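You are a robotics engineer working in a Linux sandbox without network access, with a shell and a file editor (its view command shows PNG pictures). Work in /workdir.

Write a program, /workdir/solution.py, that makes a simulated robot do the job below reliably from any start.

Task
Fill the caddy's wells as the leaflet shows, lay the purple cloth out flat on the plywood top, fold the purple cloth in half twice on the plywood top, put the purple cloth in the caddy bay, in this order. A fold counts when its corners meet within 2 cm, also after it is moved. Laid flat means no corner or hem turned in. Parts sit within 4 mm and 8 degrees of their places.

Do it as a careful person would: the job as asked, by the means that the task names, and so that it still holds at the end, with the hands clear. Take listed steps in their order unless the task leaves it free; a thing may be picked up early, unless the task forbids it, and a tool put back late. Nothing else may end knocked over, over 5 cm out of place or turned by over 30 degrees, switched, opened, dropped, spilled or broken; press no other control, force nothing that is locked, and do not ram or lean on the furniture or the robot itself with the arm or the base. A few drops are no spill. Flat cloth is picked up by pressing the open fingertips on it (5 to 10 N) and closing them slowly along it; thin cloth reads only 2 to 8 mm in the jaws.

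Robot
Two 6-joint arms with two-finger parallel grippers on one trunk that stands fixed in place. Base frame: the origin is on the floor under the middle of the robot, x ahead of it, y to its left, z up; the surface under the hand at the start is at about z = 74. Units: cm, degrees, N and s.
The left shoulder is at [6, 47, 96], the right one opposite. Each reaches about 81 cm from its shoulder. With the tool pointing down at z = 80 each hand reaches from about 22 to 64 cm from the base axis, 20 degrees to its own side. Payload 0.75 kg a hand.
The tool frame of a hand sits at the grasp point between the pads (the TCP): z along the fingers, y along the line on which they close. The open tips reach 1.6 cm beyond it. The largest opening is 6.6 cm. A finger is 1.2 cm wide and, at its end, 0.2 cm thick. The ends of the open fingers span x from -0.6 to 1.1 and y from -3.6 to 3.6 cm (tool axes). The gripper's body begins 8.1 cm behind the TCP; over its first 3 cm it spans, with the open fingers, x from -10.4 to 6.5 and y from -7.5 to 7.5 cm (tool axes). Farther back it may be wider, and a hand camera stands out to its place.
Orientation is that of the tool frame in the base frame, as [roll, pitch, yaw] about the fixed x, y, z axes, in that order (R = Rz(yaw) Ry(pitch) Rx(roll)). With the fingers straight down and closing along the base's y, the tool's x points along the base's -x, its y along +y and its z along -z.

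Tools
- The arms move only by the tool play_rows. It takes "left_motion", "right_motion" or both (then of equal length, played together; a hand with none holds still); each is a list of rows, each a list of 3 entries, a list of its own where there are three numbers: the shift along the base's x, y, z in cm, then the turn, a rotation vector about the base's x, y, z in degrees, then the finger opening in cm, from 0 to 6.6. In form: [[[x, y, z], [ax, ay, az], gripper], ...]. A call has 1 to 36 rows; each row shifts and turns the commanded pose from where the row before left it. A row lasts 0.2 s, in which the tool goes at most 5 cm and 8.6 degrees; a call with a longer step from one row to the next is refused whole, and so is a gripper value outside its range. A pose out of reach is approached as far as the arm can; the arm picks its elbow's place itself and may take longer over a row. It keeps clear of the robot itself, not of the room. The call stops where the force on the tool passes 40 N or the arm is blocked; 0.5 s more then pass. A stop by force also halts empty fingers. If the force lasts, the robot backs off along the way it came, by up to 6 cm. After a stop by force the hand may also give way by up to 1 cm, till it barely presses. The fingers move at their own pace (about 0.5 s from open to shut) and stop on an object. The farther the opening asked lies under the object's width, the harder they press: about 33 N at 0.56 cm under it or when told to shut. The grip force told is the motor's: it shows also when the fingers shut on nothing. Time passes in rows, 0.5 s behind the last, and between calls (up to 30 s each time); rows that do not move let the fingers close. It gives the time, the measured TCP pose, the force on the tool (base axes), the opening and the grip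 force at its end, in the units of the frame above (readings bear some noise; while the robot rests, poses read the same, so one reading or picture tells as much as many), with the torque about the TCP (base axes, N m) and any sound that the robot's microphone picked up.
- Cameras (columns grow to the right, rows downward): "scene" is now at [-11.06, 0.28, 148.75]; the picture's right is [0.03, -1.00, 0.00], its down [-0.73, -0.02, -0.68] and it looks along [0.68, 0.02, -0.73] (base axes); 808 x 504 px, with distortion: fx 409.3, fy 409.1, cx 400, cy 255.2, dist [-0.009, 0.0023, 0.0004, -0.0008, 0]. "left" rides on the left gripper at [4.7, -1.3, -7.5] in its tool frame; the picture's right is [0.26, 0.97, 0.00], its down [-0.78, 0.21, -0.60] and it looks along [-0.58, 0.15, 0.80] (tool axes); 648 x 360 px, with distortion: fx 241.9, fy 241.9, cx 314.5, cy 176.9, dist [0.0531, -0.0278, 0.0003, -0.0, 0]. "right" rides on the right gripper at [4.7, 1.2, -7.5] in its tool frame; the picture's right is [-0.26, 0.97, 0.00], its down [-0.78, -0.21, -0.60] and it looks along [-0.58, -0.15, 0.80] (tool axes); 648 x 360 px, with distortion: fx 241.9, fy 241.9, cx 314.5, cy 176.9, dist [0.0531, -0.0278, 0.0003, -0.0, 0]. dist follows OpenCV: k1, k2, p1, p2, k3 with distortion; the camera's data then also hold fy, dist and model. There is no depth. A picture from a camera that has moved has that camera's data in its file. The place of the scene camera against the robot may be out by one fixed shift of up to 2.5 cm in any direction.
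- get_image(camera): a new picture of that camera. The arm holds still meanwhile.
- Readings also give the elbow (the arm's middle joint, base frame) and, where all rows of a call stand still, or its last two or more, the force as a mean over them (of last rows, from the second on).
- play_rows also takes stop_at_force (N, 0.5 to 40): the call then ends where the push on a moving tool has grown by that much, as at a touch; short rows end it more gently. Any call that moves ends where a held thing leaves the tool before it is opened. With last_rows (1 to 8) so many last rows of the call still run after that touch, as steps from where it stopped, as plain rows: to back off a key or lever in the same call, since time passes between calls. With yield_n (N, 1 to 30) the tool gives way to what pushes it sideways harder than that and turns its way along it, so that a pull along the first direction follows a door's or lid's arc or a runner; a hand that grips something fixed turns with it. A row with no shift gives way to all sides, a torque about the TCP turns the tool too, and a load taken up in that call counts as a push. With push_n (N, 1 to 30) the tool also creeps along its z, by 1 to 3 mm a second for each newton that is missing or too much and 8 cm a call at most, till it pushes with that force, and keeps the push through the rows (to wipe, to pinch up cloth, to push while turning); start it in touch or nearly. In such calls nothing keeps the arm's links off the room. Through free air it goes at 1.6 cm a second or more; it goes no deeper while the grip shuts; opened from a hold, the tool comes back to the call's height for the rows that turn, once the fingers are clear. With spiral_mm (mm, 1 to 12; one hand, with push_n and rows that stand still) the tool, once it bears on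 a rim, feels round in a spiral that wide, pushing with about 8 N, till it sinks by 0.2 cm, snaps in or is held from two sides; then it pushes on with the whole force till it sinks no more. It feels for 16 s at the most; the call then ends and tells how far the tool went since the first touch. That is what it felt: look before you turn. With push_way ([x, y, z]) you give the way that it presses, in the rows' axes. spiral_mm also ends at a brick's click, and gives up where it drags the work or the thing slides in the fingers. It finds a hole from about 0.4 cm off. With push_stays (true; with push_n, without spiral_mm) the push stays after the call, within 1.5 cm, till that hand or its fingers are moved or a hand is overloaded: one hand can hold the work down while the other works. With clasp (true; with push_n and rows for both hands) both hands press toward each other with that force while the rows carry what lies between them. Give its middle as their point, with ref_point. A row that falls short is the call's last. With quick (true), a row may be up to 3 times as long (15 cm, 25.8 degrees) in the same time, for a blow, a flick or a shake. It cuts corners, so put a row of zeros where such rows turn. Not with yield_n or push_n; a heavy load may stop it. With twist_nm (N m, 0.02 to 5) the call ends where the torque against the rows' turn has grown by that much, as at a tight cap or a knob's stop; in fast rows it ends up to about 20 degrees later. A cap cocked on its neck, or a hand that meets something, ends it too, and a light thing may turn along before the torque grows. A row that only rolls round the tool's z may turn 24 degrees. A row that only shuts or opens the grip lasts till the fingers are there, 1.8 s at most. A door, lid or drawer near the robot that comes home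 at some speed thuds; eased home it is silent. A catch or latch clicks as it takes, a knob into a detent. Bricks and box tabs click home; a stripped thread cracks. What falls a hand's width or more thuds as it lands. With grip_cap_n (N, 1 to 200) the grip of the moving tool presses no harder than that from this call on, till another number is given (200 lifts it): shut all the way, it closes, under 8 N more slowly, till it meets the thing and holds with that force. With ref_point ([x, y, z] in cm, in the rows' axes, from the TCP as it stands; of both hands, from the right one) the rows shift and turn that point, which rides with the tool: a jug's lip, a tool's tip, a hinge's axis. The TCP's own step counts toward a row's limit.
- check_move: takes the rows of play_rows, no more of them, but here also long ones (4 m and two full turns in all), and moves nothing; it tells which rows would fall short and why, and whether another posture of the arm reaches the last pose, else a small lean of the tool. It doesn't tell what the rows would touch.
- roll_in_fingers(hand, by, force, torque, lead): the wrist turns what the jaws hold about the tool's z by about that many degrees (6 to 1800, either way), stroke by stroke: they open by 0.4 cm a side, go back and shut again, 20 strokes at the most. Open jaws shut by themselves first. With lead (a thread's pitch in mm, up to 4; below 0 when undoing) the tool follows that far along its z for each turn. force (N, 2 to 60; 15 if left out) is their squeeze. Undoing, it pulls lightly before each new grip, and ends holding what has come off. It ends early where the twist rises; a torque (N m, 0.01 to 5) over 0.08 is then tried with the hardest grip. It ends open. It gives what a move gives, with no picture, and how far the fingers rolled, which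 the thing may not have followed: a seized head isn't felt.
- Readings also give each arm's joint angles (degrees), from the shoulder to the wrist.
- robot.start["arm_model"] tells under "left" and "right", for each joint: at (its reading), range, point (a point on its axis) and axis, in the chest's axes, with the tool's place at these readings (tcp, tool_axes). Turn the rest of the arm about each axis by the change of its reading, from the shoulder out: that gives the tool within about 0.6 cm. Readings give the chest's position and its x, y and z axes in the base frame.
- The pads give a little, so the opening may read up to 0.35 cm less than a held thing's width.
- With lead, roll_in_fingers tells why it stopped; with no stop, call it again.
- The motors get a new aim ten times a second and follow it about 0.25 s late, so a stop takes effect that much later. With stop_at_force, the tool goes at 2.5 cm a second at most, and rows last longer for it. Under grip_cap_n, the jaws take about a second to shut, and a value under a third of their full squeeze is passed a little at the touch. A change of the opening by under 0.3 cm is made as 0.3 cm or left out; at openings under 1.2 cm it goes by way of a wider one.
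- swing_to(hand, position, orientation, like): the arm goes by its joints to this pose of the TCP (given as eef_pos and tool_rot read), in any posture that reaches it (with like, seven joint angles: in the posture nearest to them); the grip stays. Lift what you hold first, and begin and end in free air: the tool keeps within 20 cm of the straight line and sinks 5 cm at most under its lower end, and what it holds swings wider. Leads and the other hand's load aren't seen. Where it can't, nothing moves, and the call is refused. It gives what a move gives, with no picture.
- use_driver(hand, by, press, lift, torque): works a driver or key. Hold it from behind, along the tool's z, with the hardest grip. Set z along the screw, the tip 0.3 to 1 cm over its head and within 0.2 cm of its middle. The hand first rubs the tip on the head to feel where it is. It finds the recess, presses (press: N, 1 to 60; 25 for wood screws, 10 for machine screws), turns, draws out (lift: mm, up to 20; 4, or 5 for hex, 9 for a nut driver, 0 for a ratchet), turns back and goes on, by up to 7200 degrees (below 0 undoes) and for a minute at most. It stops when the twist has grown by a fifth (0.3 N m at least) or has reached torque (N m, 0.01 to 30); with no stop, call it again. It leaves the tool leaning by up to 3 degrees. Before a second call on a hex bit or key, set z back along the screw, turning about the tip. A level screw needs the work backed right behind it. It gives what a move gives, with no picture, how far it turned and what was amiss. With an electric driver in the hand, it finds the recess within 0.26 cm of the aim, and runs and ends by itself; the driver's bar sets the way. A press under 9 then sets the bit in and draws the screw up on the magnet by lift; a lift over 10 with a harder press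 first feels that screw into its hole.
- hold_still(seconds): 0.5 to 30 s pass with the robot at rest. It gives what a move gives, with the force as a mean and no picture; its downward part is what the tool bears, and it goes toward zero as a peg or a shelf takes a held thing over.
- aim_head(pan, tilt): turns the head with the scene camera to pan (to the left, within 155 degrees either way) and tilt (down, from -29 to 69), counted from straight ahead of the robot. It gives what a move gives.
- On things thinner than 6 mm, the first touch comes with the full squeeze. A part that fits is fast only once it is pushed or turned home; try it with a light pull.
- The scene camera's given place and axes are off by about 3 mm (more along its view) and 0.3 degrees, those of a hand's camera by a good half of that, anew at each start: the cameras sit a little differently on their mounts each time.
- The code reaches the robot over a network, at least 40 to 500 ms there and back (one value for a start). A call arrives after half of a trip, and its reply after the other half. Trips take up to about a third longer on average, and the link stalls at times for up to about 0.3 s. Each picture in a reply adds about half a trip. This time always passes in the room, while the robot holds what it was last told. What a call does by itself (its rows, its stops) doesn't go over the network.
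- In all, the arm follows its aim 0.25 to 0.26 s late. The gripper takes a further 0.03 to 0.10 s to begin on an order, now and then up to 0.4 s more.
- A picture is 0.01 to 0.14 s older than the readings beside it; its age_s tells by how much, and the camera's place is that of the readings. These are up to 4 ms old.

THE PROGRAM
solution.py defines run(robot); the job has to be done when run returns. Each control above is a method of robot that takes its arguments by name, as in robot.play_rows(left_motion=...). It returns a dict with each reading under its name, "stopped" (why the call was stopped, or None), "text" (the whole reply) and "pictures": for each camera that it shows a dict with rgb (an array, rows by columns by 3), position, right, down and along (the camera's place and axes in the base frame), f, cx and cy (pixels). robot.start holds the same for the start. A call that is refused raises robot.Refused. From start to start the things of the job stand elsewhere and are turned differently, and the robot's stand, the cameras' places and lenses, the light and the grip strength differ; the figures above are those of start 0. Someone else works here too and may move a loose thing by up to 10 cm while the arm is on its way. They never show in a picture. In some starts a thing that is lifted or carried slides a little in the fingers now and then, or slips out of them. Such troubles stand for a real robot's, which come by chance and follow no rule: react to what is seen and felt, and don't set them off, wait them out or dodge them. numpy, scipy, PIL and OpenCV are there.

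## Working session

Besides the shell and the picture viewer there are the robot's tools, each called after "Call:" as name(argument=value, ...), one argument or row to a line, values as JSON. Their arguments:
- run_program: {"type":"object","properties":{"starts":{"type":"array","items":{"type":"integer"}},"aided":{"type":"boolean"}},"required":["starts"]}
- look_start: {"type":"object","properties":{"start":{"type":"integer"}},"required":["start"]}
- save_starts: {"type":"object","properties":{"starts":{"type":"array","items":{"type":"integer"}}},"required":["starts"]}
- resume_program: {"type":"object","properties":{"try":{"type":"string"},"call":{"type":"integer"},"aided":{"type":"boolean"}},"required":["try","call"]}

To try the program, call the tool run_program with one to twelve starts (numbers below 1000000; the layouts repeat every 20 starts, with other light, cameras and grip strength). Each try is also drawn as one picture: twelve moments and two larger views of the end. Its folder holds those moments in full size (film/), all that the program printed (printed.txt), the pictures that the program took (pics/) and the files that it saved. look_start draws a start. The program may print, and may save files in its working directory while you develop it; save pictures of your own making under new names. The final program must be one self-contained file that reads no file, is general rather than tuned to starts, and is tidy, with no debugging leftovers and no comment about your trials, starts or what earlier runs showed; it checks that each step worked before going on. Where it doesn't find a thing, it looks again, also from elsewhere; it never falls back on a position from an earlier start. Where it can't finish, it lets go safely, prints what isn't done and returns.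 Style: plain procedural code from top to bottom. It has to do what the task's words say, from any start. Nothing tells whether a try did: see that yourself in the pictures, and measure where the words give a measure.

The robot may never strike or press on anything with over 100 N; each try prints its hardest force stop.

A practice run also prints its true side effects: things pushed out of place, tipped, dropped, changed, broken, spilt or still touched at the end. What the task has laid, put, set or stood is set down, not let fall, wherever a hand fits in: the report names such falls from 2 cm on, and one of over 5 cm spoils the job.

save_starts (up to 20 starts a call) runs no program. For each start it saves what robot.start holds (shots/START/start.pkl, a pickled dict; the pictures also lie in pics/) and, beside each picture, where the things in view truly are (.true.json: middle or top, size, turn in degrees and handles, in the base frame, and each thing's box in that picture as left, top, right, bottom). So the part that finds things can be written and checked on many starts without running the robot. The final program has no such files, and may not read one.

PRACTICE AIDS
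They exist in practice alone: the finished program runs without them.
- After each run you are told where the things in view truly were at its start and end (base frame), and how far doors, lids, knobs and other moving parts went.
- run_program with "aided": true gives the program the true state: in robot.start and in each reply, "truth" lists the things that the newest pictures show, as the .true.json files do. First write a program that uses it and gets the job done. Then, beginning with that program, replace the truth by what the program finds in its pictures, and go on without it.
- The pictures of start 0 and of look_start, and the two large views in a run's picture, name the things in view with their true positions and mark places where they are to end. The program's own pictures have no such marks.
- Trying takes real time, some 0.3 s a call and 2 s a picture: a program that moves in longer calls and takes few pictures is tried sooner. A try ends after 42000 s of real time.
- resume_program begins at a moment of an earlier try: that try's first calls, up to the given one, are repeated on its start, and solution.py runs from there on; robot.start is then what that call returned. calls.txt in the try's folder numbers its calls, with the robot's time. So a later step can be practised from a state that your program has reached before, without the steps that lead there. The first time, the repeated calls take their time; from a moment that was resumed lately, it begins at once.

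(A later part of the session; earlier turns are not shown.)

```bash
cd /workdir && cat src/camera.py src/dev.py exp_i1.py mk.sh t25.py t22.py
```

```text
# ----------------------------------------------------------------- cameras

def camera_of(picture):
    """The picture with its camera's place and axes as arrays."""
    axes = np.array([picture["right"], picture["down"], picture["along"]], float)
    u, _, vt = np.linalg.svd(axes)
    return {"rgb": picture["rgb"], "pos": np.array(picture["position"], float), "axes": u @ vt,
            "f": np.array([picture["f"], picture.get("fy", picture["f"])], float),
            "centre": np.array([picture["cx"], picture["cy"]], float),
            "dist": np.array(picture.get("dist", np.zeros(5)), float)}


def distort(cam, x, y):
    k1, k2, p1, p2, k3 = cam["dist"]
    r2 = np.minimum(x * x + y * y, 2.6)
    gain = 1 + r2 * (k1 + r2 * (k2 + r2 * k3))
    return (x * gain + 2 * p1 * x * y + p2 * (r2 + 2 * x * x),
            y * gain + p1 * (r2 + 2 * y * y) + 2 * p2 * x * y)


def project(cam, points):
    local = (np.asarray(points, float) - cam["pos"]) @ cam["axes"].T
    depth = np.maximum(local[..., 2], 0.3)
    return np.stack(distort(cam, local[..., 0] / depth, local[..., 1] / depth), -1) * cam["f"] + cam["centre"]


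def rays(cam, pixels):
    seen = (np.asarray(pixels, float) - cam["centre"]) / cam["f"]
    x, y = seen[..., 0], seen[..., 1]
    for _ in range(8):
        dx, dy = distort(cam, x, y)
        x, y = x + seen[..., 0] - dx, y + seen[..., 1] - dy
    return np.stack([x, y, np.ones_like(x)], -1) @ cam["axes"]


def on_plane(cam, pixels, z):
    """Where the pixels' rays meet the level plane at height z."""
    way = rays(cam, pixels)
    return cam["pos"] + way * ((z - cam["pos"][2]) / np.minimum(way[..., 2], -1e-3))[..., None]


def sample(image, pixels):
    pixels = np.asarray(pixels, np.float32)
    flat = pixels.reshape(-1, 2)
    padded = np.zeros((-(-len(flat) // 1024) * 1024, 2), np.float32)
    padded[:len(flat)] = flat
    values = cv2.remap(image, padded.reshape(-1, 1024, 2), None, cv2.INTER_LINEAR, borderMode=cv2.BORDER_REPLICATE)
    return values.reshape((-1,) + image.shape[2:])[:len(flat)].reshape(pixels.shape[:-1] + image.shape[2:])


def in_picture(cam, pixels, margin=2):
    rows, cols = cam["rgb"].shape[:2]
    u, v = pixels[..., 0], pixels[..., 1]
    return (u >= margin) & (u <= cols - 1 - margin) & (v >= margin) & (v <= rows - 1 - margin)


def moved(cam, change):
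    """The camera shifted (cm) and turned about its own place (degrees)."""
    return dict(cam, pos=cam["pos"] + change[:3], axes=cam["axes"] @ rot_vec(change[3:]).T)


FINGER_SHAPES = ([(0.0, -0.2, 1.75), (1.3, -0.2, 1.75), (0.0, 0.3, 1.75), (1.3, 0.3, 1.75), (2.5, 0.2, -4.0),
                  (2.5, 2.2, -4.0), (-0.5, -0.1, -4.0), (-0.5, 2.2, -4.0)],
                 [(2.5, 0.2, -3.9), (2.5, 2.6, -3.9), (-0.5, -0.1, -3.9), (-0.5, 2.6, -3.9), (3.1, 0.2, -4.9),
                  (3.1, 2.8, -4.9), (2.9, 0.2, -6.3), (2.9, 2.8, -6.3), (-1.5, -0.1, -7.5), (-1.5, 2.8, -7.5)])


def blot(mask, cam, corners, grow=0):
    """Mark in mask what the convex body with these corners covers."""
    corners = np.asarray(corners, float)
    depth = (corners - cam["pos"]) @ cam["axes"][2]
    if depth.max() < 0.3:
        return
    hull = cv2.convexHull(np.clip(project(cam, corners), -3000, 3000).round().astype(np.int32))
    cv2.fillConvexPoly(mask, hull, 1)
    if grow:
        cv2.polylines(mask, [hull], True, 1, 2 * grow)


def finger_mask(cam, pos, rot, opening):
    mask = np.zeros(cam["rgb"].shape[:2], np.uint8)
    for side in (-1, 1):
        for shape in FINGER_SHAPES:
            corners = (np.array(shape) + [0, opening / 2, 0]) * [1, side, 1]
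            blot(mask, cam, pos + corners @ rot.T, 3)
    return mask


def visible(cam, pixels):
    """Which pixels lie in the picture and are not hidden."""
    seen = in_picture(cam, pixels, 3)
    if "hidden" in cam:
        u, v = np.where(seen[..., None], pixels, 0).round().astype(int).T
        seen &= cam["hidden"][v, u].T == 0
    return seen


def edge_pixels(cam, edges):
    """Pixels of model edge points, and their normals in the picture."""
    pixels = project(cam, edges[:, :3])
    along = project(cam, edges[:, :3] + 0.02 * edges[:, 3:6]) - pixels
    normal = np.stack([along[:, 1], -along[:, 0]], 1) / np.maximum(np.linalg.norm(along, axis=1), 1e-9)[:, None]
    outward = project(cam, edges[:, :3] + 0.02 * edges[:, 6:9]) - pixels
    return pixels, normal * np.sign(np.sum(normal * outward, 1))[:, None]


def profiles(image, pixels, normals, reach):
    """The image's values across each edge point, in half-pixel steps, averaged a little along the edge."""
    steps = np.arange(-reach - 1, reach + 1.01, 0.5)
    line = pixels[:, None] + normals[:, None] * steps[:, None]
    side = normals[:, None, ::-1] * [1, -1]
    return steps[2:-2], sum(sample(image, line + k * side) for k in (-1, 0, 1)) / 3


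def best_peak(steps, strength):
    """Place and height of the strongest inner peak of each row, nearer peaks preferred."""
    inner = strength[:, 1:-1]
    peaks = np.where((inner >= strength[:, :-2]) & (inner >= strength[:, 2:]), inner, 0)
    best = np.argmax(peaks * (1 - 0.5 * (steps[1:-1] / steps[-1]) ** 2), 1)
    rows = np.arange(len(best))
    before, top, after = strength[rows, best], strength[rows, best + 1], strength[rows, best + 2]
    fine = np.clip(0.5 * (after - before) / np.maximum(2 * top - before - after, 1e-6), -0.5, 0.5)
    return steps[best + 1] + 0.5 * fine, peaks[rows, best]


def solve_edges(pixels_of, values, goal, normals, weights, information, middle, scale):
    """Robust Gauss-Newton: bring the model's pixels onto the found edges, under a Gaussian prior."""
    for _ in range(3):
        now = pixels_of(values)
        miss = np.sum((goal - now) * normals, 1)
        slopes = np.stack([np.sum((pixels_of(values + 1e-3 * e) - now) * normals, 1) / 1e-3
                           for e in np.eye(len(values))], 1)
        trust = weights / (1 + (miss / scale) ** 2) ** 2
        gained = slopes.T @ (slopes * trust[:, None])
        values = values + np.linalg.solve(gained + information,
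                                          slopes.T @ (trust * miss) + information @ (middle - values))
    return values, gained, miss


# DEV-ONLY
import pickle as _pickle, time as _time
_REC = []
_T0 = _time.time()
_LOG = [None]


def note(*a):
    if _LOG[0] is None:
        _LOG[0] = open('log.txt', 'a')
    t = _REC[-1]['t'] if _REC else 0
    print('[%d %.0f %.0f]' % (len([r for r in _REC if r['name'] != 'start']), t, _time.time() - _T0),
          *[np.round(x, 2).tolist() if isinstance(x, (np.ndarray, float, np.floating)) else x for x in a], file=_LOG[0], flush=True)


class _Spy:
    def __init__(self, robot):
        self._r = robot
        self.start = robot.start
        self.Refused = robot.Refused
        self.truth = {}
        self._f = open('rec.pkl', 'wb')
        self._keep('start', {}, robot.start)

    def _keep(self, name, k, r):
        d = {a: b for a, b in r.items() if a != 'pictures'}
        d['pictures'] = {c: {a: b for a, b in p.items() if a != 'rgb'} for c, p in (r.get('pictures') or {}).items()}
        rec = dict(name=name, args=k, reply=d, t=r.get('t', _REC[-1]['t'] if _REC else 0), real=_time.time() - _T0)
        for t in r.get('truth') or []:
            self.truth[t['name']] = t
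        _REC.append(rec)
        _pickle.dump(rec, self._f)
        self._f.flush()

    def __getattr__(self, name):
        fn = getattr(self._r, name)

        def call(**k):
            r = fn(**k)
            self._keep(name, k, r)
            return r
        return call


_NAMES = {'tin': 'wax tin', 'blue': 'pocket lube can', 'green': 'tyre sealant bottle', 'red': 'chrome polish bottle', 'teal': 'visor spray bottle', 'orange': 'touch-up paint bottle', 'white': 'spare bulb case'}


def _shift(job):
    if 'shift' not in job:
        T = job['robot'].truth
        if 'care kit caddy' not in T: return np.zeros(3)
        job['shift'] = job['caddy']['pos'] - at_height(T['care kit caddy']['centre'], 74)
    return job['shift']


def part_error(job, name, pos, rot):
    t = job['robot'].truth.get(_NAMES[name])
    if not t: return None
    return (pos + rot[:, 2] * PARTS[name][-1][2] / 2 - _shift(job) - t['centre']).round(2).tolist(), t['tilt'], round(wrap(heading(rot[:, 0]) - t['yaw'] - 90, part_symmetry(name) or 1e-3))


def well_error(job, name):
    T = job['robot'].truth
    if _NAMES[name] not in T or 'care kit caddy' not in T: return None
    t, c = T[_NAMES[name]], T['care kit caddy']
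    local = rot_z(-c['yaw'] - 90) @ (np.array(t['centre']) - c['centre']) - [*WELLS[name][0], PARTS[name][-1][2] / 2 - 1.1]
    return local.round(2).tolist(), t['tilt'], round(wrap(t['yaw'] - c['yaw'], part_symmetry(name) or 1e-3)), 'caddy', c['centre'][:2], c['yaw']


def run(robot):
    robot = _Spy(robot)
    job = new_job(robot)
    move_together(job, {h: [(PARK[h], tool_rot(0))] for h in HANDS}, step=4.8, turn=8)
    find_caddy(job)
    if robot.truth: _shift(job)
    calibrate(job, 'right')
    fill_wells(job)
    park(job, 'right')
    scene_look(job)
    note('END', job['seated'], [well_error(job, n) for n in PARTS])
#!/bin/sh
# mk.sh exp.py : dev build
cd /workdir
cat $(for m in $(cat src/ORDER); do echo src/$m.py; done) src/dev.py "$@" > solution.py && python3 -m py_compile solution.py && wc -l solution.py
from dev0 import *
D=pickle.load(open('tmp/arm.pkl','rb'))
def loads(q):
    e=np.sin(np.radians(q[...,1]+11.31));f=np.cos(np.radians(q[...,1]+q[...,2]-90))
    dip=np.radians(q[...,1]+q[...,2]-90);b=np.radians(q[...,4]);h=np.cos(dip)*np.cos(b)-np.sin(dip)*np.sin(b)*np.cos(np.radians(q[...,3]))
    L=np.zeros(q.shape);L[...,1]=(2.04*e+1.2*f+.23*h)/3;L[...,2]=(1.2*f+.23*h)/1.3;L[...,4]=h
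    return L
def jac(q):
    p,r=forward('right',q);J=np.zeros((6,6))
    for j in range(6):
        d=np.zeros(6);d[j]=1e-3;p2,r2=forward('right',q+d);J[:3,j]=(p2-p)/1e-3;J[3:,j]=vec_rot(r2@r.T)/1e-3
    return J
S=[]
for s in D:
    if s['run'][5:8] in ('006','008','009','010') : continue
    Q=[s['q0']];idx=[];E=[];Js=[];W=[];T=[0.2]
    for c in s['calls']:
        Q+=list(c['qs']);T+=[.2]*len(c['qs']);Q.append(c['cmd']);T.append(max(0,c['dt']-.2*len(c['qs'])))
        if len(c['qs']):
            still=len(c['qs'])>1 and np.abs(c['qs'][-1]-c['qs'][-2]).max()<1e-6
            idx.append(len(Q)-1);E.append(c['q']-c['cmd']);Js.append(jac(c['cmd']));W.append((1. if still else .4)*(c['cmd'][2]>36))
    S.append(dict(run=s['run'],Q=np.array(Q),L=loads(np.array(Q)),idx=idx,E=np.array(E),J=np.array(Js),W=np.array(W),T=np.array(T)))
N=max(len(s['Q']) for s in S)
Q=np.array([np.pad(s['Q'],((0,N-len(s['Q'])),(0,0)),'edge') for s in S]);L=loads(Q);T=np.array([np.pad(s['T'],(0,N-len(s['T']))) for s in S])
sc=np.array([1,1,1,.35,.35,.35])
def res(x,full=False):
    c=x[:6]*L;w=np.abs(x[6:12]+x[12:18]*np.abs(L));q=Q[:,0].copy();out=np.zeros_like(Q)
    for i in range(N):
        m=Q[:,i]+c[:,i];q=np.clip(q,m-w[:,i],m+w[:,i]);q=q+(m-q)*(1-np.exp(-T[:,i,None]*x[18]));out[:,i]=q-Q[:,i]
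    R=[]
    for k,s in enumerate(S):
        r=np.einsum('nij,nj->ni',s['J'],s['E']-out[k,s['idx']]);r-=np.average(r,0,s['W']+1e-6);R.append(r*s['W'][:,None])
    if full: return R
    return np.r_[(np.vstack(R)*sc).ravel(),.02*x]
x0=np.r_[0,1,.5,0,0,0, .2,.3,.3,.2,.25,.2, 0,.9,.3,0,0,0, .02]
z=np.r_[np.zeros(6),np.full(6,1e-3),np.zeros(7)]
print('none',np.vstack(res(z,True)).std(0),'guess',np.vstack(res(x0,True)).std(0))
f=least_squares(res,x0,loss='soft_l1',f_scale=.15,max_nfev=25,diff_step=1e-2);x=f.x
print('centre',x[:6],'\nw0',x[6:12],'\nw1',x[12:18],'creep',x[18].round(3));R=res(x,True);print(np.vstack(R).std(0))
R0=res(z,True)
for s,r,r0 in zip(S,R,R0):
    if s['run'][5:8] in('022','005','021','004'): print(s['run'],r0.std(0),r.std(0))
print()
def per(k,p):
    y=x.copy();y[13]=p[0];y[8]=p[1];y[14]=0;y[6]=p[2];y[10]=p[3];y[16]=0;y[1]=p[4]
    return np.r_[(res(y,True)[k]*sc).ravel(),.1*(p-[.8,.4,.15,.2,1.2])]
for k,s in enumerate(S):
    if s['run'][5:8] in('022','005') or k<4 or (s['run'][5:8]=='021' and k%3==0):
        f=least_squares(lambda p:per(k,p),[.8,.4,.15,.2,1.2],max_nfev=12,diff_step=2e-2);print(s['run'],f.x,'%.3f'%f.fun.std())
# dataset of commanded joint paths and readings, until the command gets unknown
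from dev0 import *
import glob
def seq(run,hand):
    R=recs(run,False);pos,rot=reading(R[0]['reply'],hand);out=[];t=0;q0=inverse(hand,pos,rot)
    for k,r in enumerate(R[1:],1):
        rp=r['reply']
        if hand+'_eef_pos' not in rp: continue
        rows=r['args'].get(hand+'_motion',[]) if r['name']=='play_rows' else []
        if rows and (rp['stopped'] or 'out of reach' in rp['text'] or any(x in r['args'] for x in('push_n','yield_n'))): break
        qs=[]
        for a,b,g in rows:
            pos=pos+a;rot=rot_vec(b)@rot;qs.append(inverse(hand,pos,rot))
        p,ro=reading(rp,hand)
        if p[2]<77.5 or (rows and rows[-1][2]==0 and p[2]<84): break
        out.append(dict(k=k,qs=np.array(qs).reshape(-1,6),dt=rp['t']-t,q=inverse(hand,p,ro),cmd=inverse(hand,pos,rot),p=p-pos));t=rp['t']
    return dict(run=run,hand=hand,q0=q0,calls=out)
D=[]
for run in sorted(glob.glob('runs/0*')):
    if not os.path.exists(run+'/rec.pkl'): continue
    for h in HANDS:
        try: s=seq(run,h)
        except Exception as e: continue
        n=sum(len(c['qs'])>0 for c in s['calls'])
        if n>=6: D.append(s)
print(len(D),sum(len(c['qs'])>0 for s in D for c in s['calls']),[(s['run'][5:],s['hand'][0],len(s['calls'])) for s in D])
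pickle.dump(D,open('tmp/arm.pkl','wb'))
```

```bash
cd /workdir && grep -n "STOPPED" runs/021_start*/log.txt | cut -c1-260; sed -n '/plan blue/,/plan red/p' runs/021_start15/log.txt | cut -c1-230 | head -70
```

```text
runs/021_start1/log.txt:197:[141 284 900] STOPPED ['right'] stopped in row 4 (right hand): it sank and bears again, or is held from two sides; the commanded pose is now the measured one [(array([ 64.2, -17.1,  80.2]), array([2.7, 2.7, 1.3]))]
runs/021_start1/log.txt:222:[163 329 1052] STOPPED ['right'] stopped in row 4 (right hand): it sank and bears again, or is held from two sides; the commanded pose is now the measured one [(array([57.2, -3.6, 83.7]), array([-13.9,  -6.2,   1.3]))]
runs/021_start1/log.txt:234:[170 345 1115] STOPPED ['right'] stopped in row 4 (right hand): it sank and bears again, or is held from two sides; the commanded pose is now the measured one [(array([57.2, -2.2, 84.4]), array([-19.2, -12.1,   2.1]))]
runs/021_start10/log.txt:96:[80 172 549] STOPPED ['right'] stopped in row 4 (right hand): it sank and bears again, or is held from two sides; the commanded pose is now the measured one [(array([ 55.5, -14.9,  83.3]), array([12.5,  8.2,  4.1]))]
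runs/021_start10/log.txt:116:[94 203 672] STOPPED ['right'] out of reach [(array([ 53.4, -16.3,  83. ]), array([-18.2, -10.3,   6.9]))]
runs/021_start12/log.txt:47:[39 74 227] STOPPED ['right'] out of reach [(array([57.7, -7.9, 79.1]), array([ 0.7,  0.3, -0.7]))]
runs/021_start12/log.txt:149:[93 188 556] STOPPED ['right'] out of reach [(array([ 56.8, -16.2,  81.4]), array([-5.2, -2.6,  0.1]))]
runs/021_start12/log.txt:245:[182 360 1180] STOPPED ['right'] stopped in row 4 (right hand): it sank and bears again, or is held from two sides; the commanded pose is now the measured one [(array([ 50.9, -23.6,  79. ]), array([-6.3, -3.4,  0.1]))]
runs/021_start13/log.txt:309:[209 402 1285] STOPPED ['right'] stopped in row 4 (right hand): it sank and bears again, or is held from two sides; the commanded pose is now the measured one [(array([50.7, -9.9, 80.2]), array([1.9, 0.9, 1.4]))]
runs/021_start13/log.txt:471:[323 625 2209] STOPPED ['right'] stopped in row 4 (right hand): it sank and bears again, or is held from two sides; the commanded pose is now the measured one [(array([ 48.5, -25.9,  79.1]), array([-2.9, -1.2, -0.6]))]
runs/021_start14/log.txt:68:[60 108 318] STOPPED ['right'] stopped in row 4 (right hand): it sank and bears again, or is held from two sides; the commanded pose is now the measured one [(array([59.2, -6.7, 82.1]), array([8. , 5.1, 1.1]))]
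runs/021_start14/log.txt:134:[110 233 783] STOPPED ['right'] stopped in row 4 (right hand): it sank and bears again, or is held from two sides; the commanded pose is now the measured one [(array([ 57.4, -15.7,  80.3]), array([-1.7,  0. , -0.2]))]
runs/021_start14/log.txt:229:[172 350 1163] STOPPED ['right'] stopped in row 4 (right hand): it sank and bears again, or is held from two sides; the commanded pose is now the measured one [(array([51.8, -5.6, 80.7]), array([-6.2, -3.5, -0.8]))]
runs/021_start15/log.txt:207:[143 283 869] STOPPED ['right'] stopped in row 4 (right hand): it sank and bears again, or is held from two sides; the commanded pose is now the measured one [(array([ 53.8, -36.6,  80. ]), array([-8.6, -1.8,  1.2]))]
runs/021_start15/log.txt:227:[162 321 993] STOPPED ['right'] stopped in row 4 (right hand): it sank and bears again, or is held from two sides; the commanded pose is now the measured one [(array([ 48.9, -40.8,  80.1]), array([-4.1, -1.1,  1.4]))]
runs/021_start15/log.txt:253:[185 363 1127] STOPPED ['right'] stopped in row 4 (right hand): it sank and bears again, or is held from two sides; the commanded pose is now the measured one [(array([ 42.7, -46.7,  79.4]), array([-0.1,  1.1,  4.4]))]
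runs/021_start16/log.txt:78:[63 144 410] STOPPED ['right'] stopped in row 4 (right hand): it sank and bears again, or is held from two sides; the commanded pose is now the measured one [(array([52.2,  0.8, 78.9]), array([ 0.2, -0.8, -0.3]))]
runs/021_start16/log.txt:125:[105 237 708] STOPPED ['right'] stopped in row 4 (right hand): it sank and bears again, or is held from two sides; the commanded pose is now the measured one [(array([ 53.2, -12.7,  81.3]), array([-5.2, -2.6, -0.7]))]
runs/021_start16/log.txt:134:[110 249 750] STOPPED ['right'] stopped in row 4 (right hand): it sank and bears again, or is held from two sides; the commanded pose is now the measured one [(array([ 52.8, -11.5,  80.4]), array([-8.9, -6.4, -0.7]))]
runs/021_start16/log.txt:215:[155 356 1087] STOPPED ['right'] stopped in row 4 (right hand): it sank and bears again, or is held from two sides; the commanded pose is now the measured one [(array([46. ,  0.6, 82. ]), array([-2.6, -2.6, -0.7]))]
runs/021_start17/log.txt:39:[34 65 166] STOPPED ['right'] stopped in row 4 (right hand): it sank and bears again, or is held from two sides; the commanded pose is now the measured one [(array([63.2, -4.2, 79.5]), array([ 2.6,  1.6, -0.1]))]
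runs/021_start17/log.txt:167:[117 236 691] STOPPED ['right'] stopped in row 4 (right hand): it sank and bears again, or is held from two sides; the commanded pose is now the measured one [(array([ 63.4, -18.9,  80.5]), array([-6. , -2.8,  1.7]))]
runs/021_start17/log.txt:211:[147 319 1023] STOPPED ['right'] stopped in row 4 (right hand): it sank and bears again, or is held from two sides; the commanded pose is now the measured one [(array([ 61.6, -18.4,  80.1]), array([-7.7, -6.5,  1.5]))]
runs/021_start19/log.txt:104:[78 159 493] STOPPED ['right'] stopped in row 4 (right hand): it sank and bears again, or is held from two sides; the commanded pose is now the measured one [(array([48.2, -6.6, 78.7]), array([-12.4, -11. ,  -0.3]))]
runs/021_start19/log.txt:186:[126 248 746] STOPPED ['right'] stopped in row 4 (right hand): it sank and bears again, or is held from two sides; the commanded pose is now the measured one [(array([ 48.2, -15. ,  82.4]), array([1.6, 1.6, 1.1]))]
runs/021_start19/log.txt:364:[230 488 1606] STOPPED ['right'] stopped in row 4 (right hand): it sank and bears again, or is held from two sides; the commanded pose is now the measured one [(array([ 48.5, -21.3,  81. ]), array([-15.9,  -8. ,   0.8]))]
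runs/021_start19/log.txt:380:[240 516 1741] STOPPED ['right'] out of reach [(array([ 47.3, -21.8,  81.4]), array([22.9, 12. , 11. ]))]
runs/021_start19/log.txt:795:[461 995 3493] STOPPED ['right'] stopped in row 3 (right hand): the force on the tool passed its limit at 40 N (the readings are from after the stop); the commanded pose is now the measured one [(array([ 42.9, -19.2,  83.2]), array
runs/021_start3/log.txt:206:[165 344 1181] STOPPED ['right'] out of reach [(array([44.2,  2.3, 83.1]), array([8. , 9.2, 1.3]))]
runs/021_start3/log.txt:306:[236 500 1832] STOPPED ['right'] stopped in row 4 (right hand): it sank and bears again, or is held from two sides; the commanded pose is now the measured one [(array([ 44.8, -14.1,  78.9]), array([3.4, 3.2, 2.3]))]
runs/021_start3/log.txt:437:[328 685 2579] STOPPED ['right'] stopped in row 3 (right hand): the force on the tool passed its limit at 40 N (the readings are from after the stop); the commanded pose is now the measured one [(array([46. , -8.7, 89.8]), array([-0
runs/021_start3/log.txt:442:[331 689 2597] STOPPED ['right'] stopped in row 3 (right hand): the force on the tool passed its limit at 45 N (the readings are from after the stop); the commanded pose is now the measured one [(array([45.4, -8.1, 89.8]), array([-1
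runs/021_start3/log.txt:447:[334 693 2620] STOPPED ['right'] stopped in row 4 (right hand): the force on the tool passed its limit at 41 N (the readings are from after the stop); the commanded pose is now the measured one [(array([45.4, -8.1, 89.7]), array([-0
runs/021_start3/log.txt:452:[336 711 2705] STOPPED ['right'] stopped in row 4 (right hand): it sank and bears again, or is held from two sides; the commanded pose is now the measured one [(array([45.3, -8.4, 84. ]), array([1.8, 1.7, 1.5]))]
runs/021_start6/log.txt:139:[89 163 447] STOPPED ['right'] stopped in row 4 (right hand): it sank and bears again, or is held from two sides; the commanded pose is now the measured one [(array([ 58.2, -20. ,  81.6]), array([-0.2,  0.2,  2.5]))]
runs/021_start8/log.txt:202:[175 385 1095] STOPPED ['right'] out of reach [(array([50.8,  1.5, 83.9]), array([1.7, 6.2, 9.9]))]
runs/021_start8/log.txt:220:[187 417 1226] STOPPED ['right'] out of reach [(array([51.6,  2.3, 84.1]), array([ 7.6, 13.4,  9.3]))]
runs/021_start8/log.txt:239:[200 450 1358] STOPPED ['right'] out of reach [(array([51.1,  2. , 84.1]), array([ -6.7, -15.3,  13. ]))]
runs/021_start8/log.txt:327:[257 565 1796] STOPPED ['right'] stopped in row 4 (right hand): it sank and bears again, or is held from two sides; the commanded pose is now the measured one [(array([52.2, -4.3, 81.6]), array([-6.8, -5.7, -0.8]))]
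runs/021_start8/log.txt:431:[323 712 2342] STOPPED ['right'] stopped in row 4 (right hand): it sank and bears again, or is held from two sides; the commanded pose is now the measured one [(array([ 50.1, -10.3,  81.5]), array([2.7, 4.9, 0. ]))]
[74 130 362] plan blue {'cost': 2.5914999977403417, 'grasp': (6.3999999999999995, 0, 15), 'turn': 15, 'spot': None} least 0.0 2.59
[76 136 376] refine blue [28.44, -38.39, 74.24] 0.0 (141, 0.9096774193548387) 0.88 1.0
[76 136 376] refine red [43.9, -38.23, 74.1] 172.65 (119, 0.937007874015748) 0.54 0.94
[76 136 376] refine orange [26.7, -28.66, 74.17] -0.0 (82, 0.9213483146067416) 0.3 0.85
[77 138 379] arrive [[-0.12, 0.21, 0.45]]
[78 138 381] refine blue [28.45, -38.39, 74.23] 0.0 (141, 0.9096774193548387) 0.89 1.0
[78 138 381] approached blue ([-0.06, -0.12, 0.23], 0, 0)
[79 141 385] at grasp [0.0, 0.09, -0.13] [-0.1, 1.2, 4.9]
[80 142 389] closed 4.36 4.48
[83 146 402] load blue [0.06, -0.0, -0.0] [-0.24, 0.13, 0.01] 74 0.83 ([0.03, -0.16, 0.15], 1, 0)
[83 146 402] well 75 0.9 caddy moved [-0.04, 0.07, 0.0] -0.53 shift [0.02, -0.05, 0.07]
[85 150 412] arrive [[-0.12, -0.01, -0.31]]
[86 150 414] load blue [0.0, -0.02, 0.0] [0.08, 0.03, 0.0] 65 0.73 ([-0.03, -0.19, 0.07], 1, 0)
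[86 150 414] well 62 0.87 caddy moved [-0.01, 0.01, 0.0] -0.62 shift [-0.0, -0.05, 0.01]
[86 150 414] entry [-0.12, -0.13, 2.96] true ([-0.11, 0.01, 2.9], 1, 0, 'caddy', [35.3, -15.7], -90.0)
[87 169 481] pushed 168.9 t: 168.9 left_eef_pos: [27.91, 57.98, 106.79] left_tool_rot: [-178.8, 0.1, -179.9] left_contact_force: [0.3, 0.1, -0.3] left_mean force: [-0.04, -0.1, 0.03] left_ft_torque: [0.0, -0.01, 0.02] left_opening
[88 169 483] load blue [0.13, 0.03, -0.03] [-0.25, 1.04, -0.0] 67 0.74 ([-0.07, -0.1, 0.05], 0, 0)
[88 169 483] left [-0.04, -0.01, 0.04] [10.7, 6.6, 10.0] true ([-0.01, 0.01, 0.0], 0, 0, 'caddy', [35.3, -15.7], -90.0)
[91 172 497] seated? blue [-0.13, -0.2, 0.04] [-0.82, 0.48, 0.06] 84 0.79 true ([-0.11, -0.09, 0.0], 1, 0, 'caddy', [35.3, -15.7], -90.0)
[91 172 499] plan green {'cost': 2.356108240669034, 'grasp': (4.3999999999999995, 0, 270), 'turn': 180, 'spot': None} least 0.04 2.12
[93 176 519] refine green [48.49, -49.6, 73.95] 73.43 (37, 0.296) 0.0 0.98
[98 183 539] track caddy [9.42, -22.15, 0.0] -48.23 288 0.05
[98 183 539] search red 1.0 False 1.08 [38.75, -49.0, 74.0]
[98 183 539] search red 1.0 True 0.93 [37.54, -47.79, 76.5]
[98 183 539] search teal 1.0 False 0.96 [43.25, -53.0, 74.0]
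[98 183 539] search teal 1.0 True 0.84 [42.63, -51.8, 75.69]
[98 183 539] search green 1.0 False 0.96 [46.25, -56.5, 74.0]
[98 183 539] search green 1.0 True 0.84 [45.91, -56.58, 75.9]
[98 183 539] search orange 1.0 False 0.97 [26.0, -33.0, 74.0]
[98 183 540] search orange 1.0 True 0.75 [26.0, -35.4, 75.24]
[98 183 540] search tin 1.0 False 0.86 [58.83, -42.17, 74.0]
[98 183 540] search tin 1.0 True 0.85 [56.75, -43.53, 76.8]
[98 183 540] search white 1.0 False 0.94 [60.5, -49.0, 74.0]
[98 183 540] search white 1.0 True 0.89 [63.55, -51.55, 76.1]
[98 183 540] search white 0.4300000071525574 False 0.48 [38.25, 13.5, 74.0]
[98 183 540] search white 0.4300000071525574 True 0.55 [37.05, 10.49, 76.1]
[98 183 540] search white 0.3700000047683716 False 0.44 [43.0, 21.0, 74.0]
[98 183 540] search white 0.3700000047683716 True 0.53 [44.25, 20.7, 76.1]
[98 183 540] survey {'red': ([0.13, -0.03, 0.0], 0, 4), 'teal': ([0.43, -0.53, 0.0], 0, 0), 'green': ([0.53, -0.33, 0.0], 0, -11), 'orange': ([-0.02, -0.23, 0.0], 0, 0), 'tin': ([1.32, -0.79, -0.4], 0, 0), 'white': ([1.58, -0.83, 
[98 183 541] plan green {'cost': 2.3162984194354337, 'grasp': (4.3999999999999995, 0, 270), 'turn': 180, 'spot': None} least 0.01 2.06
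[100 189 555] refine green [45.69, -56.38, 74.14] 42.72 (105, 0.9210526315789473) 0.55 0.88
[100 189 557] plan green {'cost': 2.23886435377156, 'grasp': (4.3999999999999995, 0, 270), 'turn': 180, 'spot': None} least 0.09 2.06
[102 192 565] refine green [45.72, -56.41, 74.07] 40.2 (99, 0.868421052631579) 0.57 0.91
[103 194 568] arrive [[-0.75, 0.38, -0.34]]
[104 195 573] arrive [[-0.41, 0.24, -0.31]]
[105 195 574] refine green [45.68, -56.36, 74.11] 48.39 (81, 0.7168141592920354) 0.53 0.88
[106 197 578] arrive [[-0.09, 0.05, -0.1]]
[107 197 579] refine green [45.7, -56.35, 74.08] 39.85 (100, 0.8849557522123894) 0.56 0.9
[107 197 579] approached green ([-0.03, -0.21, 0.08], 0, -1)
[108 199 585] at grasp [-0.23, 0.12, -0.28] [0.7, 0.1, 4.4]
[109 201 588] at grasp [-0.02, 0.13, -0.07] [-0.8, 1.4, 2.4]
[110 202 592] closed 3.63 3.8
[113 208 609] load green [-0.05, -0.1, 0.14] [0.59, -0.23, -0.27] 74 0.91 ([0.14, -0.24, -0.05], 0, -1)
[113 208 609] well 65 0.84 caddy moved [0.09, 0.03, 0.0] -48.28 shift [0.04, 0.08, 0.15]
[115 211 620] arrive [[0.11, -0.18, 0.03]]
[116 212 623] arrive [[-0.11, 0.01, -0.42]]
[117 212 625] load green [0.0, -0.02, -0.05] [0.11, 0.06, -0.14] 71 0.88 ([0.04, -0.31, 0.01], 0, -1)
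[117 212 625] well 34 0.79 caddy moved [0.04, -0.01, 0.0] -48.48 shift [0.01, 0.04, 0.15]
[117 212 625] entry [-0.08, -0.11, 2.86] true ([-0.07, -0.15, 3.0], 0, 1, 'caddy', [44.8, -37.4], -138.0)
[118 231 707] pushed 231.4 t: 231.4 left_eef_pos: [27.91, 57.98, 106.79] left_tool_rot: [-178.8, 0.1, -179.9] left_contact_force: [0.6, -0.3, 0.0] left_mean force: [-0.03, -0.05, -0.01] left_ft_torque: [0.01, 0.01, 0.02] left_open
[119 231 709] load green [0.0, 0.06, -0.08] [-0.92, 0.07, 0.11] 63 0.79 ([-0.01, -0.3, 0.02], 0, -1)
[119 231 709] left [0.16, -0.07, -0.13] [10.6, 1.1, 9.8] true ([0.07, -0.01, 0.0], 0, 0, 'caddy', [44.8, -37.4], -138.0)
[122 235 718] seated? green [0.03, 0.13, 0.27] [0.63, -0.25, -1.97] 93 0.99 true ([-0.08, -0.01, 0.0], 0, -3, 'caddy', [44.8, -37.4], -138.0)
[122 235 720] plan red {'cost': 2.5625412808538695, 'grasp': (5.000000000000001, 0, 180), 'turn': 180, 'spot': None} least 0.04 2.19
```

```bash
cd /workdir && cat pp.py jobat.py runlib.py dev0.py txt.py; cat src/partsee.py
```

```text
# pp.py RUN:rec ... : tile the pictures of those records
import sys
from dev0 import *
ims=[];C={}
for a in sys.argv[2:]:
    run,k=a.split(':');R=C.setdefault(run,None) or recs('/workdir/runs/'+run,False);C[run]=R
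    for kk in k.split(','):
        p=getrgb(next(iter(R[int(kk)]['reply']['pictures'].values())));im=p['rgb'].copy()
        if im.shape[0]>400: im=cv2.resize(im,(577,360))
        cv2.putText(im,run+':'+kk,(4,14),0,.5,(255,255,0),1);ims.append(im)
grid(ims,int(sys.argv[1]))
# jobat.py run:recindex ... -> tmp/res.py with the job as it was after that record; prints the call number to resume from
import sys,os,pickle,base64,numpy as np,traceback
from runlib import *
class Stop(BaseException): pass
def job_at(d,n):
    R=recs('/workdir/runs/'+d,False);G={}
    exec(compile(open('/workdir/runs/%s/solution.py'%d).read(),'s.py','exec'),G)
    def give(r):
        for p in r['reply']['pictures'].values():
            if 'file' in p: getrgb(p)
        return r['reply']
    class Rb:
        class Refused(Exception): pass
        k=0
        def __getattr__(s,name):
            def call(**a):
                s.k+=1
                if s.k>n: raise Stop()
                assert R[s.k]['name']==name,(s.k,name,R[s.k]['name'])
                return give(R[s.k])
            return call
    rb=Rb();rb.start=give(R[0]);here=os.getcwd();os.chdir('/tmp')
    if os.path.exists('log.txt'): os.remove('log.txt')
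    found={}
    def tracer(frame,event,arg):
        if event=='return' and frame.f_code.co_name in('new_job','resumed'): found['job']=arg
    sys.setprofile(tracer)
    try: G['run'](rb)
    except Stop: pass
    finally: sys.setprofile(None);os.chdir(here)
    job=found['job'];truth=job.pop('robot').truth
    calls=len(open('/workdir/runs/%s/calls.txt'%d).read().strip().split('\n'))
    return job,truth,calls-(len(R)-1)+n
if __name__=='__main__':
    out={}
    for a in sys.argv[1:]:
        d,n=a.split(':');job,truth,call=job_at(d,int(n))
        out[tuple(truth['caddy bay']['top'][:2])]=job;print(d,'resume at call',call,truth['purple cloth'])
    open('tmp/res.py','w').write('''
import base64 as _b64
_JOBS = %r


def resumed(robot):
    jobs = _pickle.loads(_b64.b64decode(_JOBS))
    bay = np.array(robot.truth['caddy bay']['top'][:2])
    job = jobs[min(jobs, key=lambda k: np.linalg.norm(bay - k))]
    job['robot'] = robot
    return job
'''%base64.b64encode(pickle.dumps(out)).decode())
import pickle,glob,cv2,numpy as np,os
def recs(d,imgs=True):
    out=[]
    with open(d+'/rec.pkl','rb') as f:
        while True:
            try: out.append(pickle.load(f))
            except Exception: break
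    for cam in ('scene','left','right'):
        files=sorted(glob.glob(f'{d}/pics/*_{cam}.png'),key=lambda s:int(os.path.basename(s).split('_')[0]))
        rs=[r for r in out if cam in r['reply']['pictures']]
        if len(files)>len(rs): files=files[-len(rs):] if rs else []
        for r,f in zip(rs,files):
            r['reply']['pictures'][cam]['file']=f
            if imgs: r['reply']['pictures'][cam]['rgb']=cv2.imread(f)[:,:,::-1].copy()
    return out
def getrgb(p):
    if 'rgb' not in p: p['rgb']=cv2.imread(p['file'])[:,:,::-1].copy()
    return p
import time,types,sys,lib0,pickle
from runlib import *
for _f in open('/workdir/src/ORDER').read().split(): exec(compile(open(f'/workdir/src/{_f}.py').read(),_f+'.py','exec'))
np.set_printoptions(precision=2,suppress=True,linewidth=200)
def note(*a): pass
def grid(ims,cols,f='tmp/a.png'):
    H=max(i.shape[0] for i in ims);W=max(i.shape[1] for i in ims)
    ims=[np.pad(i,((0,H-i.shape[0]),(0,W-i.shape[1]),(0,0))) for i in ims]
    while len(ims)%cols: ims.append(ims[0]*0)
    cv2.imwrite(f,np.vstack([np.hstack(ims[k:k+cols]) for k in range(0,len(ims),cols)])[:,:,::-1])
def cloth_tile(cam,t,label,size=260,half=24,shift=0):
    o=outline_of(cam,74.3)
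    if o is None: return np.zeros((size,size,3),np.uint8)
    c=(o.max(0)+o.min(0))/2;cell=2*half/size
    im=top_view(cam,cam['rgb'],(c[0]-half,c[0]+half-cell/2),(c[1]-half,c[1]+half-cell/2),74.3,cell)[0][::-1,::-1].copy()
    im=np.clip(im*(150/max(np.percentile(im.mean(2),80),1)),0,255).astype(np.uint8)
    px=lambda p:tuple(int(round(v)) for v in (size-1-(p[1]-c[1]+half)/cell,size-1-(p[0]-c[0]+half)/cell))
    for p in o[::4]: cv2.circle(im,px(p),0,(255,255,255),-1)
    for k in tips_of(o):
        cv2.line(im,px(k['xy']),px(k['xy']+direction(k['inward'])*2),(255,0,0),1);cv2.putText(im,'%d'%k['angle'],px(k['xy']-direction(k['inward'])*2+[-.5,1.5]),0,.33,(0,0,0),1)
    if t:
        for j,p in enumerate(np.array(t['own_corners'])+shift): cv2.circle(im,px(p),3,(0,255,0),1)
    cv2.putText(im,'%s %.2f/%s'%(label,area_of(o)/784,t['lies_open'] if t else ''),(3,12),0,.42,(255,255,0),1)
    return im
def cloth_of(r):
    t=[t for t in r['reply'].get('truth',[]) if t['name']=='purple cloth'];return t[0] if t else None
def square_tile(cam,t,label,size=260,half=26):
    o=outline_of(cam,74.3)
    im=cloth_tile(cam,t,label,size,half)
    if o is None: return im
    c=(o.max(0)+o.min(0))/2;cell=2*half/size
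    px=lambda p:tuple(int(round(v)) for v in (size-1-(p[1]-c[1]+half)/cell,size-1-(p[0]-c[0]+half)/cell))
    m,yaw,sc=fit_square(o)
    cv2.polylines(im,[np.array([px(p) for p in box_corners(m,yaw,(28,28))])],True,(0,255,255),1)
    G=gaps_of(o,m,yaw)
    cv2.putText(im,'%.0f %s'%(sc,[round(g['depth'],1) for g in G[:4]]),(3,size-5),0,.42,(0,0,0),1)
    return im
import sys,re
from runlib import *
R=recs('/workdir/runs/'+sys.argv[1],False)
for k in map(int,sys.argv[2:]):
    r=R[k];t=r['reply'].get('text','')
    keep=[l for l in t.split('\n') if not re.match(r'(left_|chest|head|right_joint|right_elbow|right_ft)',l)]
    a={x:y for x,y in r['args'].items() if 'motion' not in x}
    print(k,r['name'],a,[ (np.round(m[0],2).tolist(),m[2]) for h in ('right_motion','left_motion') for m in r['args'].get(h,[])][:14]);print('   ',' | '.join(keep)[:900])


# -------------------------------------------------------- seeing the parts

SEARCH_ORDER = ("blue", "red", "teal", "green", "orange", "tin", "white")
SEARCH_CELL, SEARCH_LAYERS = 0.5, np.arange(0.5, 11.2, 1.0)


def part_symmetry(name):
    """The least turn about its axis that leaves the part's shape as it is; 0 for a round one."""
    size = PARTS[name][0][0]
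    return 0 if len(size) == 1 else 90 if size[0] == size[1] else 180


def resting_poses(name, lying):
    """The ways a part can stand or lie: the offset of its foot from the spot under its middle, and its turn."""
    size, length = PARTS[name][0][0], PARTS[name][-1][2]
    if not lying:
        return [(np.zeros(3), rot_z(yaw)) for yaw in range(0, max(part_symmetry(name), 1), 15)]
    rolls = [(0, size[0]), (90, size[-1])][:1 + (part_symmetry(name) == 180)]
    return [(at_height(-direction(yaw) * length / 2, thickness / 2), rot_z(yaw) @ rot_y(90) @ rot_z(roll))
            for roll, thickness in rolls for yaw in range(0, 360 if len(PARTS[name]) > 1 else 180, 15)]


def own_colour(name):
    return np.arange(PURPLE + 1 + len(HUES)) == COLOUR.get(name, PALE)


def class_merits(name, piece):
    """How much a pixel of each class speaks for this piece of the part."""
    merits = np.full(PURPLE + 1 + len(HUES), 0.4, np.float32)
    merits[[WOOD, PURPLE]] = 0.15 if name in ("green", "orange") else 0.0, 0.0
    if name == "white" or (piece == 1 and name != "blue"):
        merits[[DARK, GREY, PALE]] = 0.3, 0.9 if name == "tin" else 0.7, 1.0
    else:
        merits[[DARK, GREY, PALE, COLOUR[name]]] = 0.75 if name in ("blue", "teal") else 0.4, 0.7, 0.7, 1.0
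    return merits


def search_view(job, cam):
    """The picture's colour classes, with the greys and whites of the caddy, the leaflet and the room left out."""
    classes = colour_classes(cam)
    rows, cols = classes.shape
    points = on_plane(cam, lattice(np.arange(1.5, rows, 4), np.arange(1.5, cols, 4))[:, ::-1], job["table"])
    off = inside_top(job, points) < 0
    for share in (0.0, 0.08, 0.16, 0.24):
        off |= leaflet_distance(job, points + share * (cam["pos"] - points)) < 0.5
    off = cv2.resize(off.reshape(len(np.arange(1.5, rows, 4)), -1) * np.uint8(1), (cols, rows), interpolation=cv2.INTER_NEAREST)
    classes[(off > 0) & np.isin(classes, (DARK, GREY, PALE))] = UNSEEN
    classes[caddy_mask(job, cam) & np.isin(classes, (DARK, GREY))] = WOOD
    return classes


def class_volumes(job, cams, views, xs, ys):
    """The class that each picture shows at each point over this part of the top; -1 where the point is not in it."""
    points = lattice(job["table"] + SEARCH_LAYERS, xs, ys)[:, [1, 2, 0]]
    volumes = []
    for cam, classes in zip(cams, views):
        pixels = project(cam, points)
        seen = visible(cam, pixels) & ((points - cam["pos"]) @ cam["axes"][2] > 3)
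        u, v = np.where(seen[:, None], pixels, 0).round().astype(int).T
        volumes.append(np.where(seen, classes[v, u].astype(int), -1))
    return np.reshape(volumes, (len(cams), len(SEARCH_LAYERS), len(xs), len(ys)))


def merit_field(volumes, merits, unknown):
    return ((np.r_[merits, 0][volumes].sum(0) + 0.3 * unknown) / (np.sum(volumes >= 0, 0) + 0.3)).astype(np.float32)


def mean_within(field, solid):
    """The field's mean inside a solid, for each place of the solid on the top."""
    return sum(cv2.matchTemplate(layer, kernel, cv2.TM_CCORR) for layer, kernel in zip(field, solid) if kernel.any()) / solid.sum()


def best_resting_pose(job, name, cams, views, near, lying):
    """Where, within 4 cm of near, the part's pieces cover their colours best in all views: score, foot and turn."""
    span = np.arange(-6, 6.1, SEARCH_CELL) if lying else np.arange(-3, 3.1, SEARCH_CELL)
    xs, ys = near[:2, None] + np.arange(-4 + span[0], 4.1 + span[-1], SEARCH_CELL)
    volumes = class_volumes(job, cams, views, xs, ys)
    fields = [merit_field(volumes, class_merits(name, k), 0.4) for k in range(len(PARTS[name]))]
    own = merit_field(volumes, own_colour(name), 0)
    voxels = lattice(SEARCH_LAYERS, span, span)[:, [1, 2, 0]].reshape(len(SEARCH_LAYERS), len(span), len(span), 3)
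    best = (-np.inf,)
    for offset, rot in resting_poses(name, lying):
        solids = [np.clip(0.5 - piece_distance(piece, (voxels - offset) @ rot) / SEARCH_CELL, 0, 1).astype(np.float32)
                  for piece in PARTS[name]]
        score = np.average([mean_within(*pair) for pair in zip(fields, solids)], 0, (3, 1)[:len(solids)])
        score += 0.3 * np.minimum(mean_within(own, solids[0]) / (0.08 if name == "tin" else 0.16), 1)
        i, j = ndimage.center_of_mass(largest_patch(score > score.max() - 0.01))
        if score.max() > best[0]:
            best = (float(score.max()), at_height(near[:2] - 4 + SEARCH_CELL * np.array([i, j]), job["table"]) + offset, rot)
    return best


def likely_spots(job, name, volumes, xs, ys):
    """The spots over which most of the part's own colour is seen, with their share of the best one's."""
    field = merit_field(volumes, own_colour(name), 0) ** 2
    evidence = cv2.GaussianBlur(field[SEARCH_LAYERS < max(5, PARTS[name][0][2])].mean(0), (0, 0), 1.5)
    spots = lattice(xs, ys, [job["table"] + 1])
    evidence *= ((inside_top(job, spots) > -2) & (clearance(job, spots, name) > -2)).reshape(evidence.shape)
    peaks = np.argwhere((evidence == ndimage.maximum_filter(evidence, 7)) & (evidence > max(0.3 * evidence.max(), 2e-4)))
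    return sorted(((evidence[i, j] / evidence.max(), (xs[i], ys[j])) for i, j in peaks), reverse=True)[:3]


def ground_at(job, pos):
    in_bay = bay_distance(caddy_local(job, at_height(pos, job["table"] + 1.0))) < 0
    return job["table"] + BAY_FLOOR * in_bay


def colour_shares(classes, cam, name, pos, rot):
    """How much of the part's visible outline is filled with its own colour, and how much with anything but wood."""
    mask = np.zeros_like(classes)
    blot_part(mask, cam, name, pos, rot)
    classes = classes[(cv2.erode(mask, np.ones((3, 3))) > 0) & (classes != UNSEEN)]
    if len(classes) < 25:
        return 0.0, 0.0
    return float(np.mean(np.isin(classes, COLOUR.get(name, (GREY, PALE))))), float(np.mean(classes != WOOD))


def coarse_shift(cam, classes, name, pos, rot, doubt):
    """The shift on the top and the turn, within doubt, at which the part's outline meets the most edges."""
    image = np.dstack([np.log(cv2.GaussianBlur(cam["rgb"].astype(np.float32), (0, 0), 1.0) + 15),
                       cv2.GaussianBlur((classes == WOOD) * np.float32(1), (0, 0), 1.0)])
    steps = np.linspace(-doubt, doubt, 2 * int(doubt / 0.16) + 1)
    shifts = lattice(steps, steps, [0])
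    middle = pos + rot[:, 2] * PARTS[name][-1][2] / 2
    turnable = part_symmetry(name) > 0 or rot[2, 2] < 0.5
    best = (-np.inf, np.zeros(6))
    for turn in np.arange(-3, 4) * min(10.0, 7 * doubt) if turnable else (0,):
        edges = part_outline(name, middle + rot_z(turn) @ (pos - middle), rot_z(turn) @ rot, cam["pos"], 0.35)
        normals = edge_pixels(cam, edges)[1]
        pixels = project(cam, edges[:, :3] + shifts[:, None])
        step = sample(image, pixels + 2 * normals) - sample(image, pixels - 2 * normals)
        merit = np.minimum(np.linalg.norm(step[..., :3], axis=2) / 0.4, 1) + step[..., 3]
        score = np.mean(np.where(visible(cam, pixels), merit, 0.4), 1)
        if score.max() > best[0]:
            best = (score.max(), np.r_[shifts[np.argmax(score)], 0, 0, turn])
    return best[1]


def behind_others(job, cam, name, pos):
    """The camera with the parts that stand nearer to it than pos marked as hiding what is behind them."""
    hidden = cam["hidden"].copy() if "hidden" in cam else np.zeros(cam["rgb"].shape[:2], np.uint8)
    for other, (other_pos, other_rot) in part_poses(job, name).items():
        if np.linalg.norm((other_pos - cam["pos"])[:2]) < np.linalg.norm((pos - cam["pos"])[:2]):
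            blot_part(hidden, cam, other, other_pos, other_rot, 2)
    return dict(cam, hidden=hidden)


def refine_part(job, cam, name, pos, rot, doubt):
    """The pose of a resting part, thought to be within doubt cm of the given one; None if the picture doesn't bear it out."""
    cam = behind_others(job, cam, name, pos)
    length = PARTS[name][-1][2]
    middle = pos + rot[:, 2] * length / 2
    lowest = min(np.min(piece_corners(piece) @ rot[2]) for piece in PARTS[name])
    pos = at_height(pos, ground_at(job, middle) - lowest)
    classes = colour_classes(cam)
    spread = [doubt, doubt, 0.15, 0.3, 0.3, 20 if part_symmetry(name) or rot[2, 2] < 0.5 else 1e-3]
    pos, rot, count, share = fit_part(cam, name, pos, rot, spread, (4, 3, 2, 2), length / 2,
                                      coarse_shift(cam, classes, name, pos, rot, doubt))
    own, filled = colour_shares(classes, cam, name, pos, rot)
    note("refine", name, pos, heading(rot[:, 0]), (count, share), own, filled)
    coloured = own > 0.55 if name == "white" else own > 0.04 or (share > 0.7 and name in ("tin", "orange"))
    return (pos, rot) if count >= 25 and share > 0.48 and filled > 0.55 and coloured else None


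def search_parts(job, cams, names):
    """Find these parts anew, anywhere on the top, from several pictures at once."""
    xs, ys = (np.arange(low, high, 1.0) for low, high in zip(job["top"].min(0) - 2, job["top"].max(0) + 2))
    views = [search_view(job, cam) for cam in cams]
    for name in names:
        job["loose"].pop(name, None)
        job["seated"].discard(name)
    for name in [name for name in SEARCH_ORDER if name in names]:
        for cam, classes in zip(cams, views):
            known = np.zeros_like(classes)
            for other, pose in part_poses(job).items():
                blot_part(known, cam, other, *pose, 1)
            classes[(known > 0) & np.isin(classes, (DARK, GREY, PALE))] = UNSEEN
        best = (0.72, None)
        for share, spot in likely_spots(job, name, class_volumes(job, cams, views, xs, ys), xs, ys):
            for lying in (False, True):
                score, *pose = best_resting_pose(job, name, cams, views, np.array(spot), lying)
                note("search", name, share, lying, score, pose[0])
                best = max(best, (score + 0.15 * share - 0.06 * lying, tuple(pose)), key=lambda found: found[0])
        if best[1]:
            job["loose"][name] = best[1]
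```

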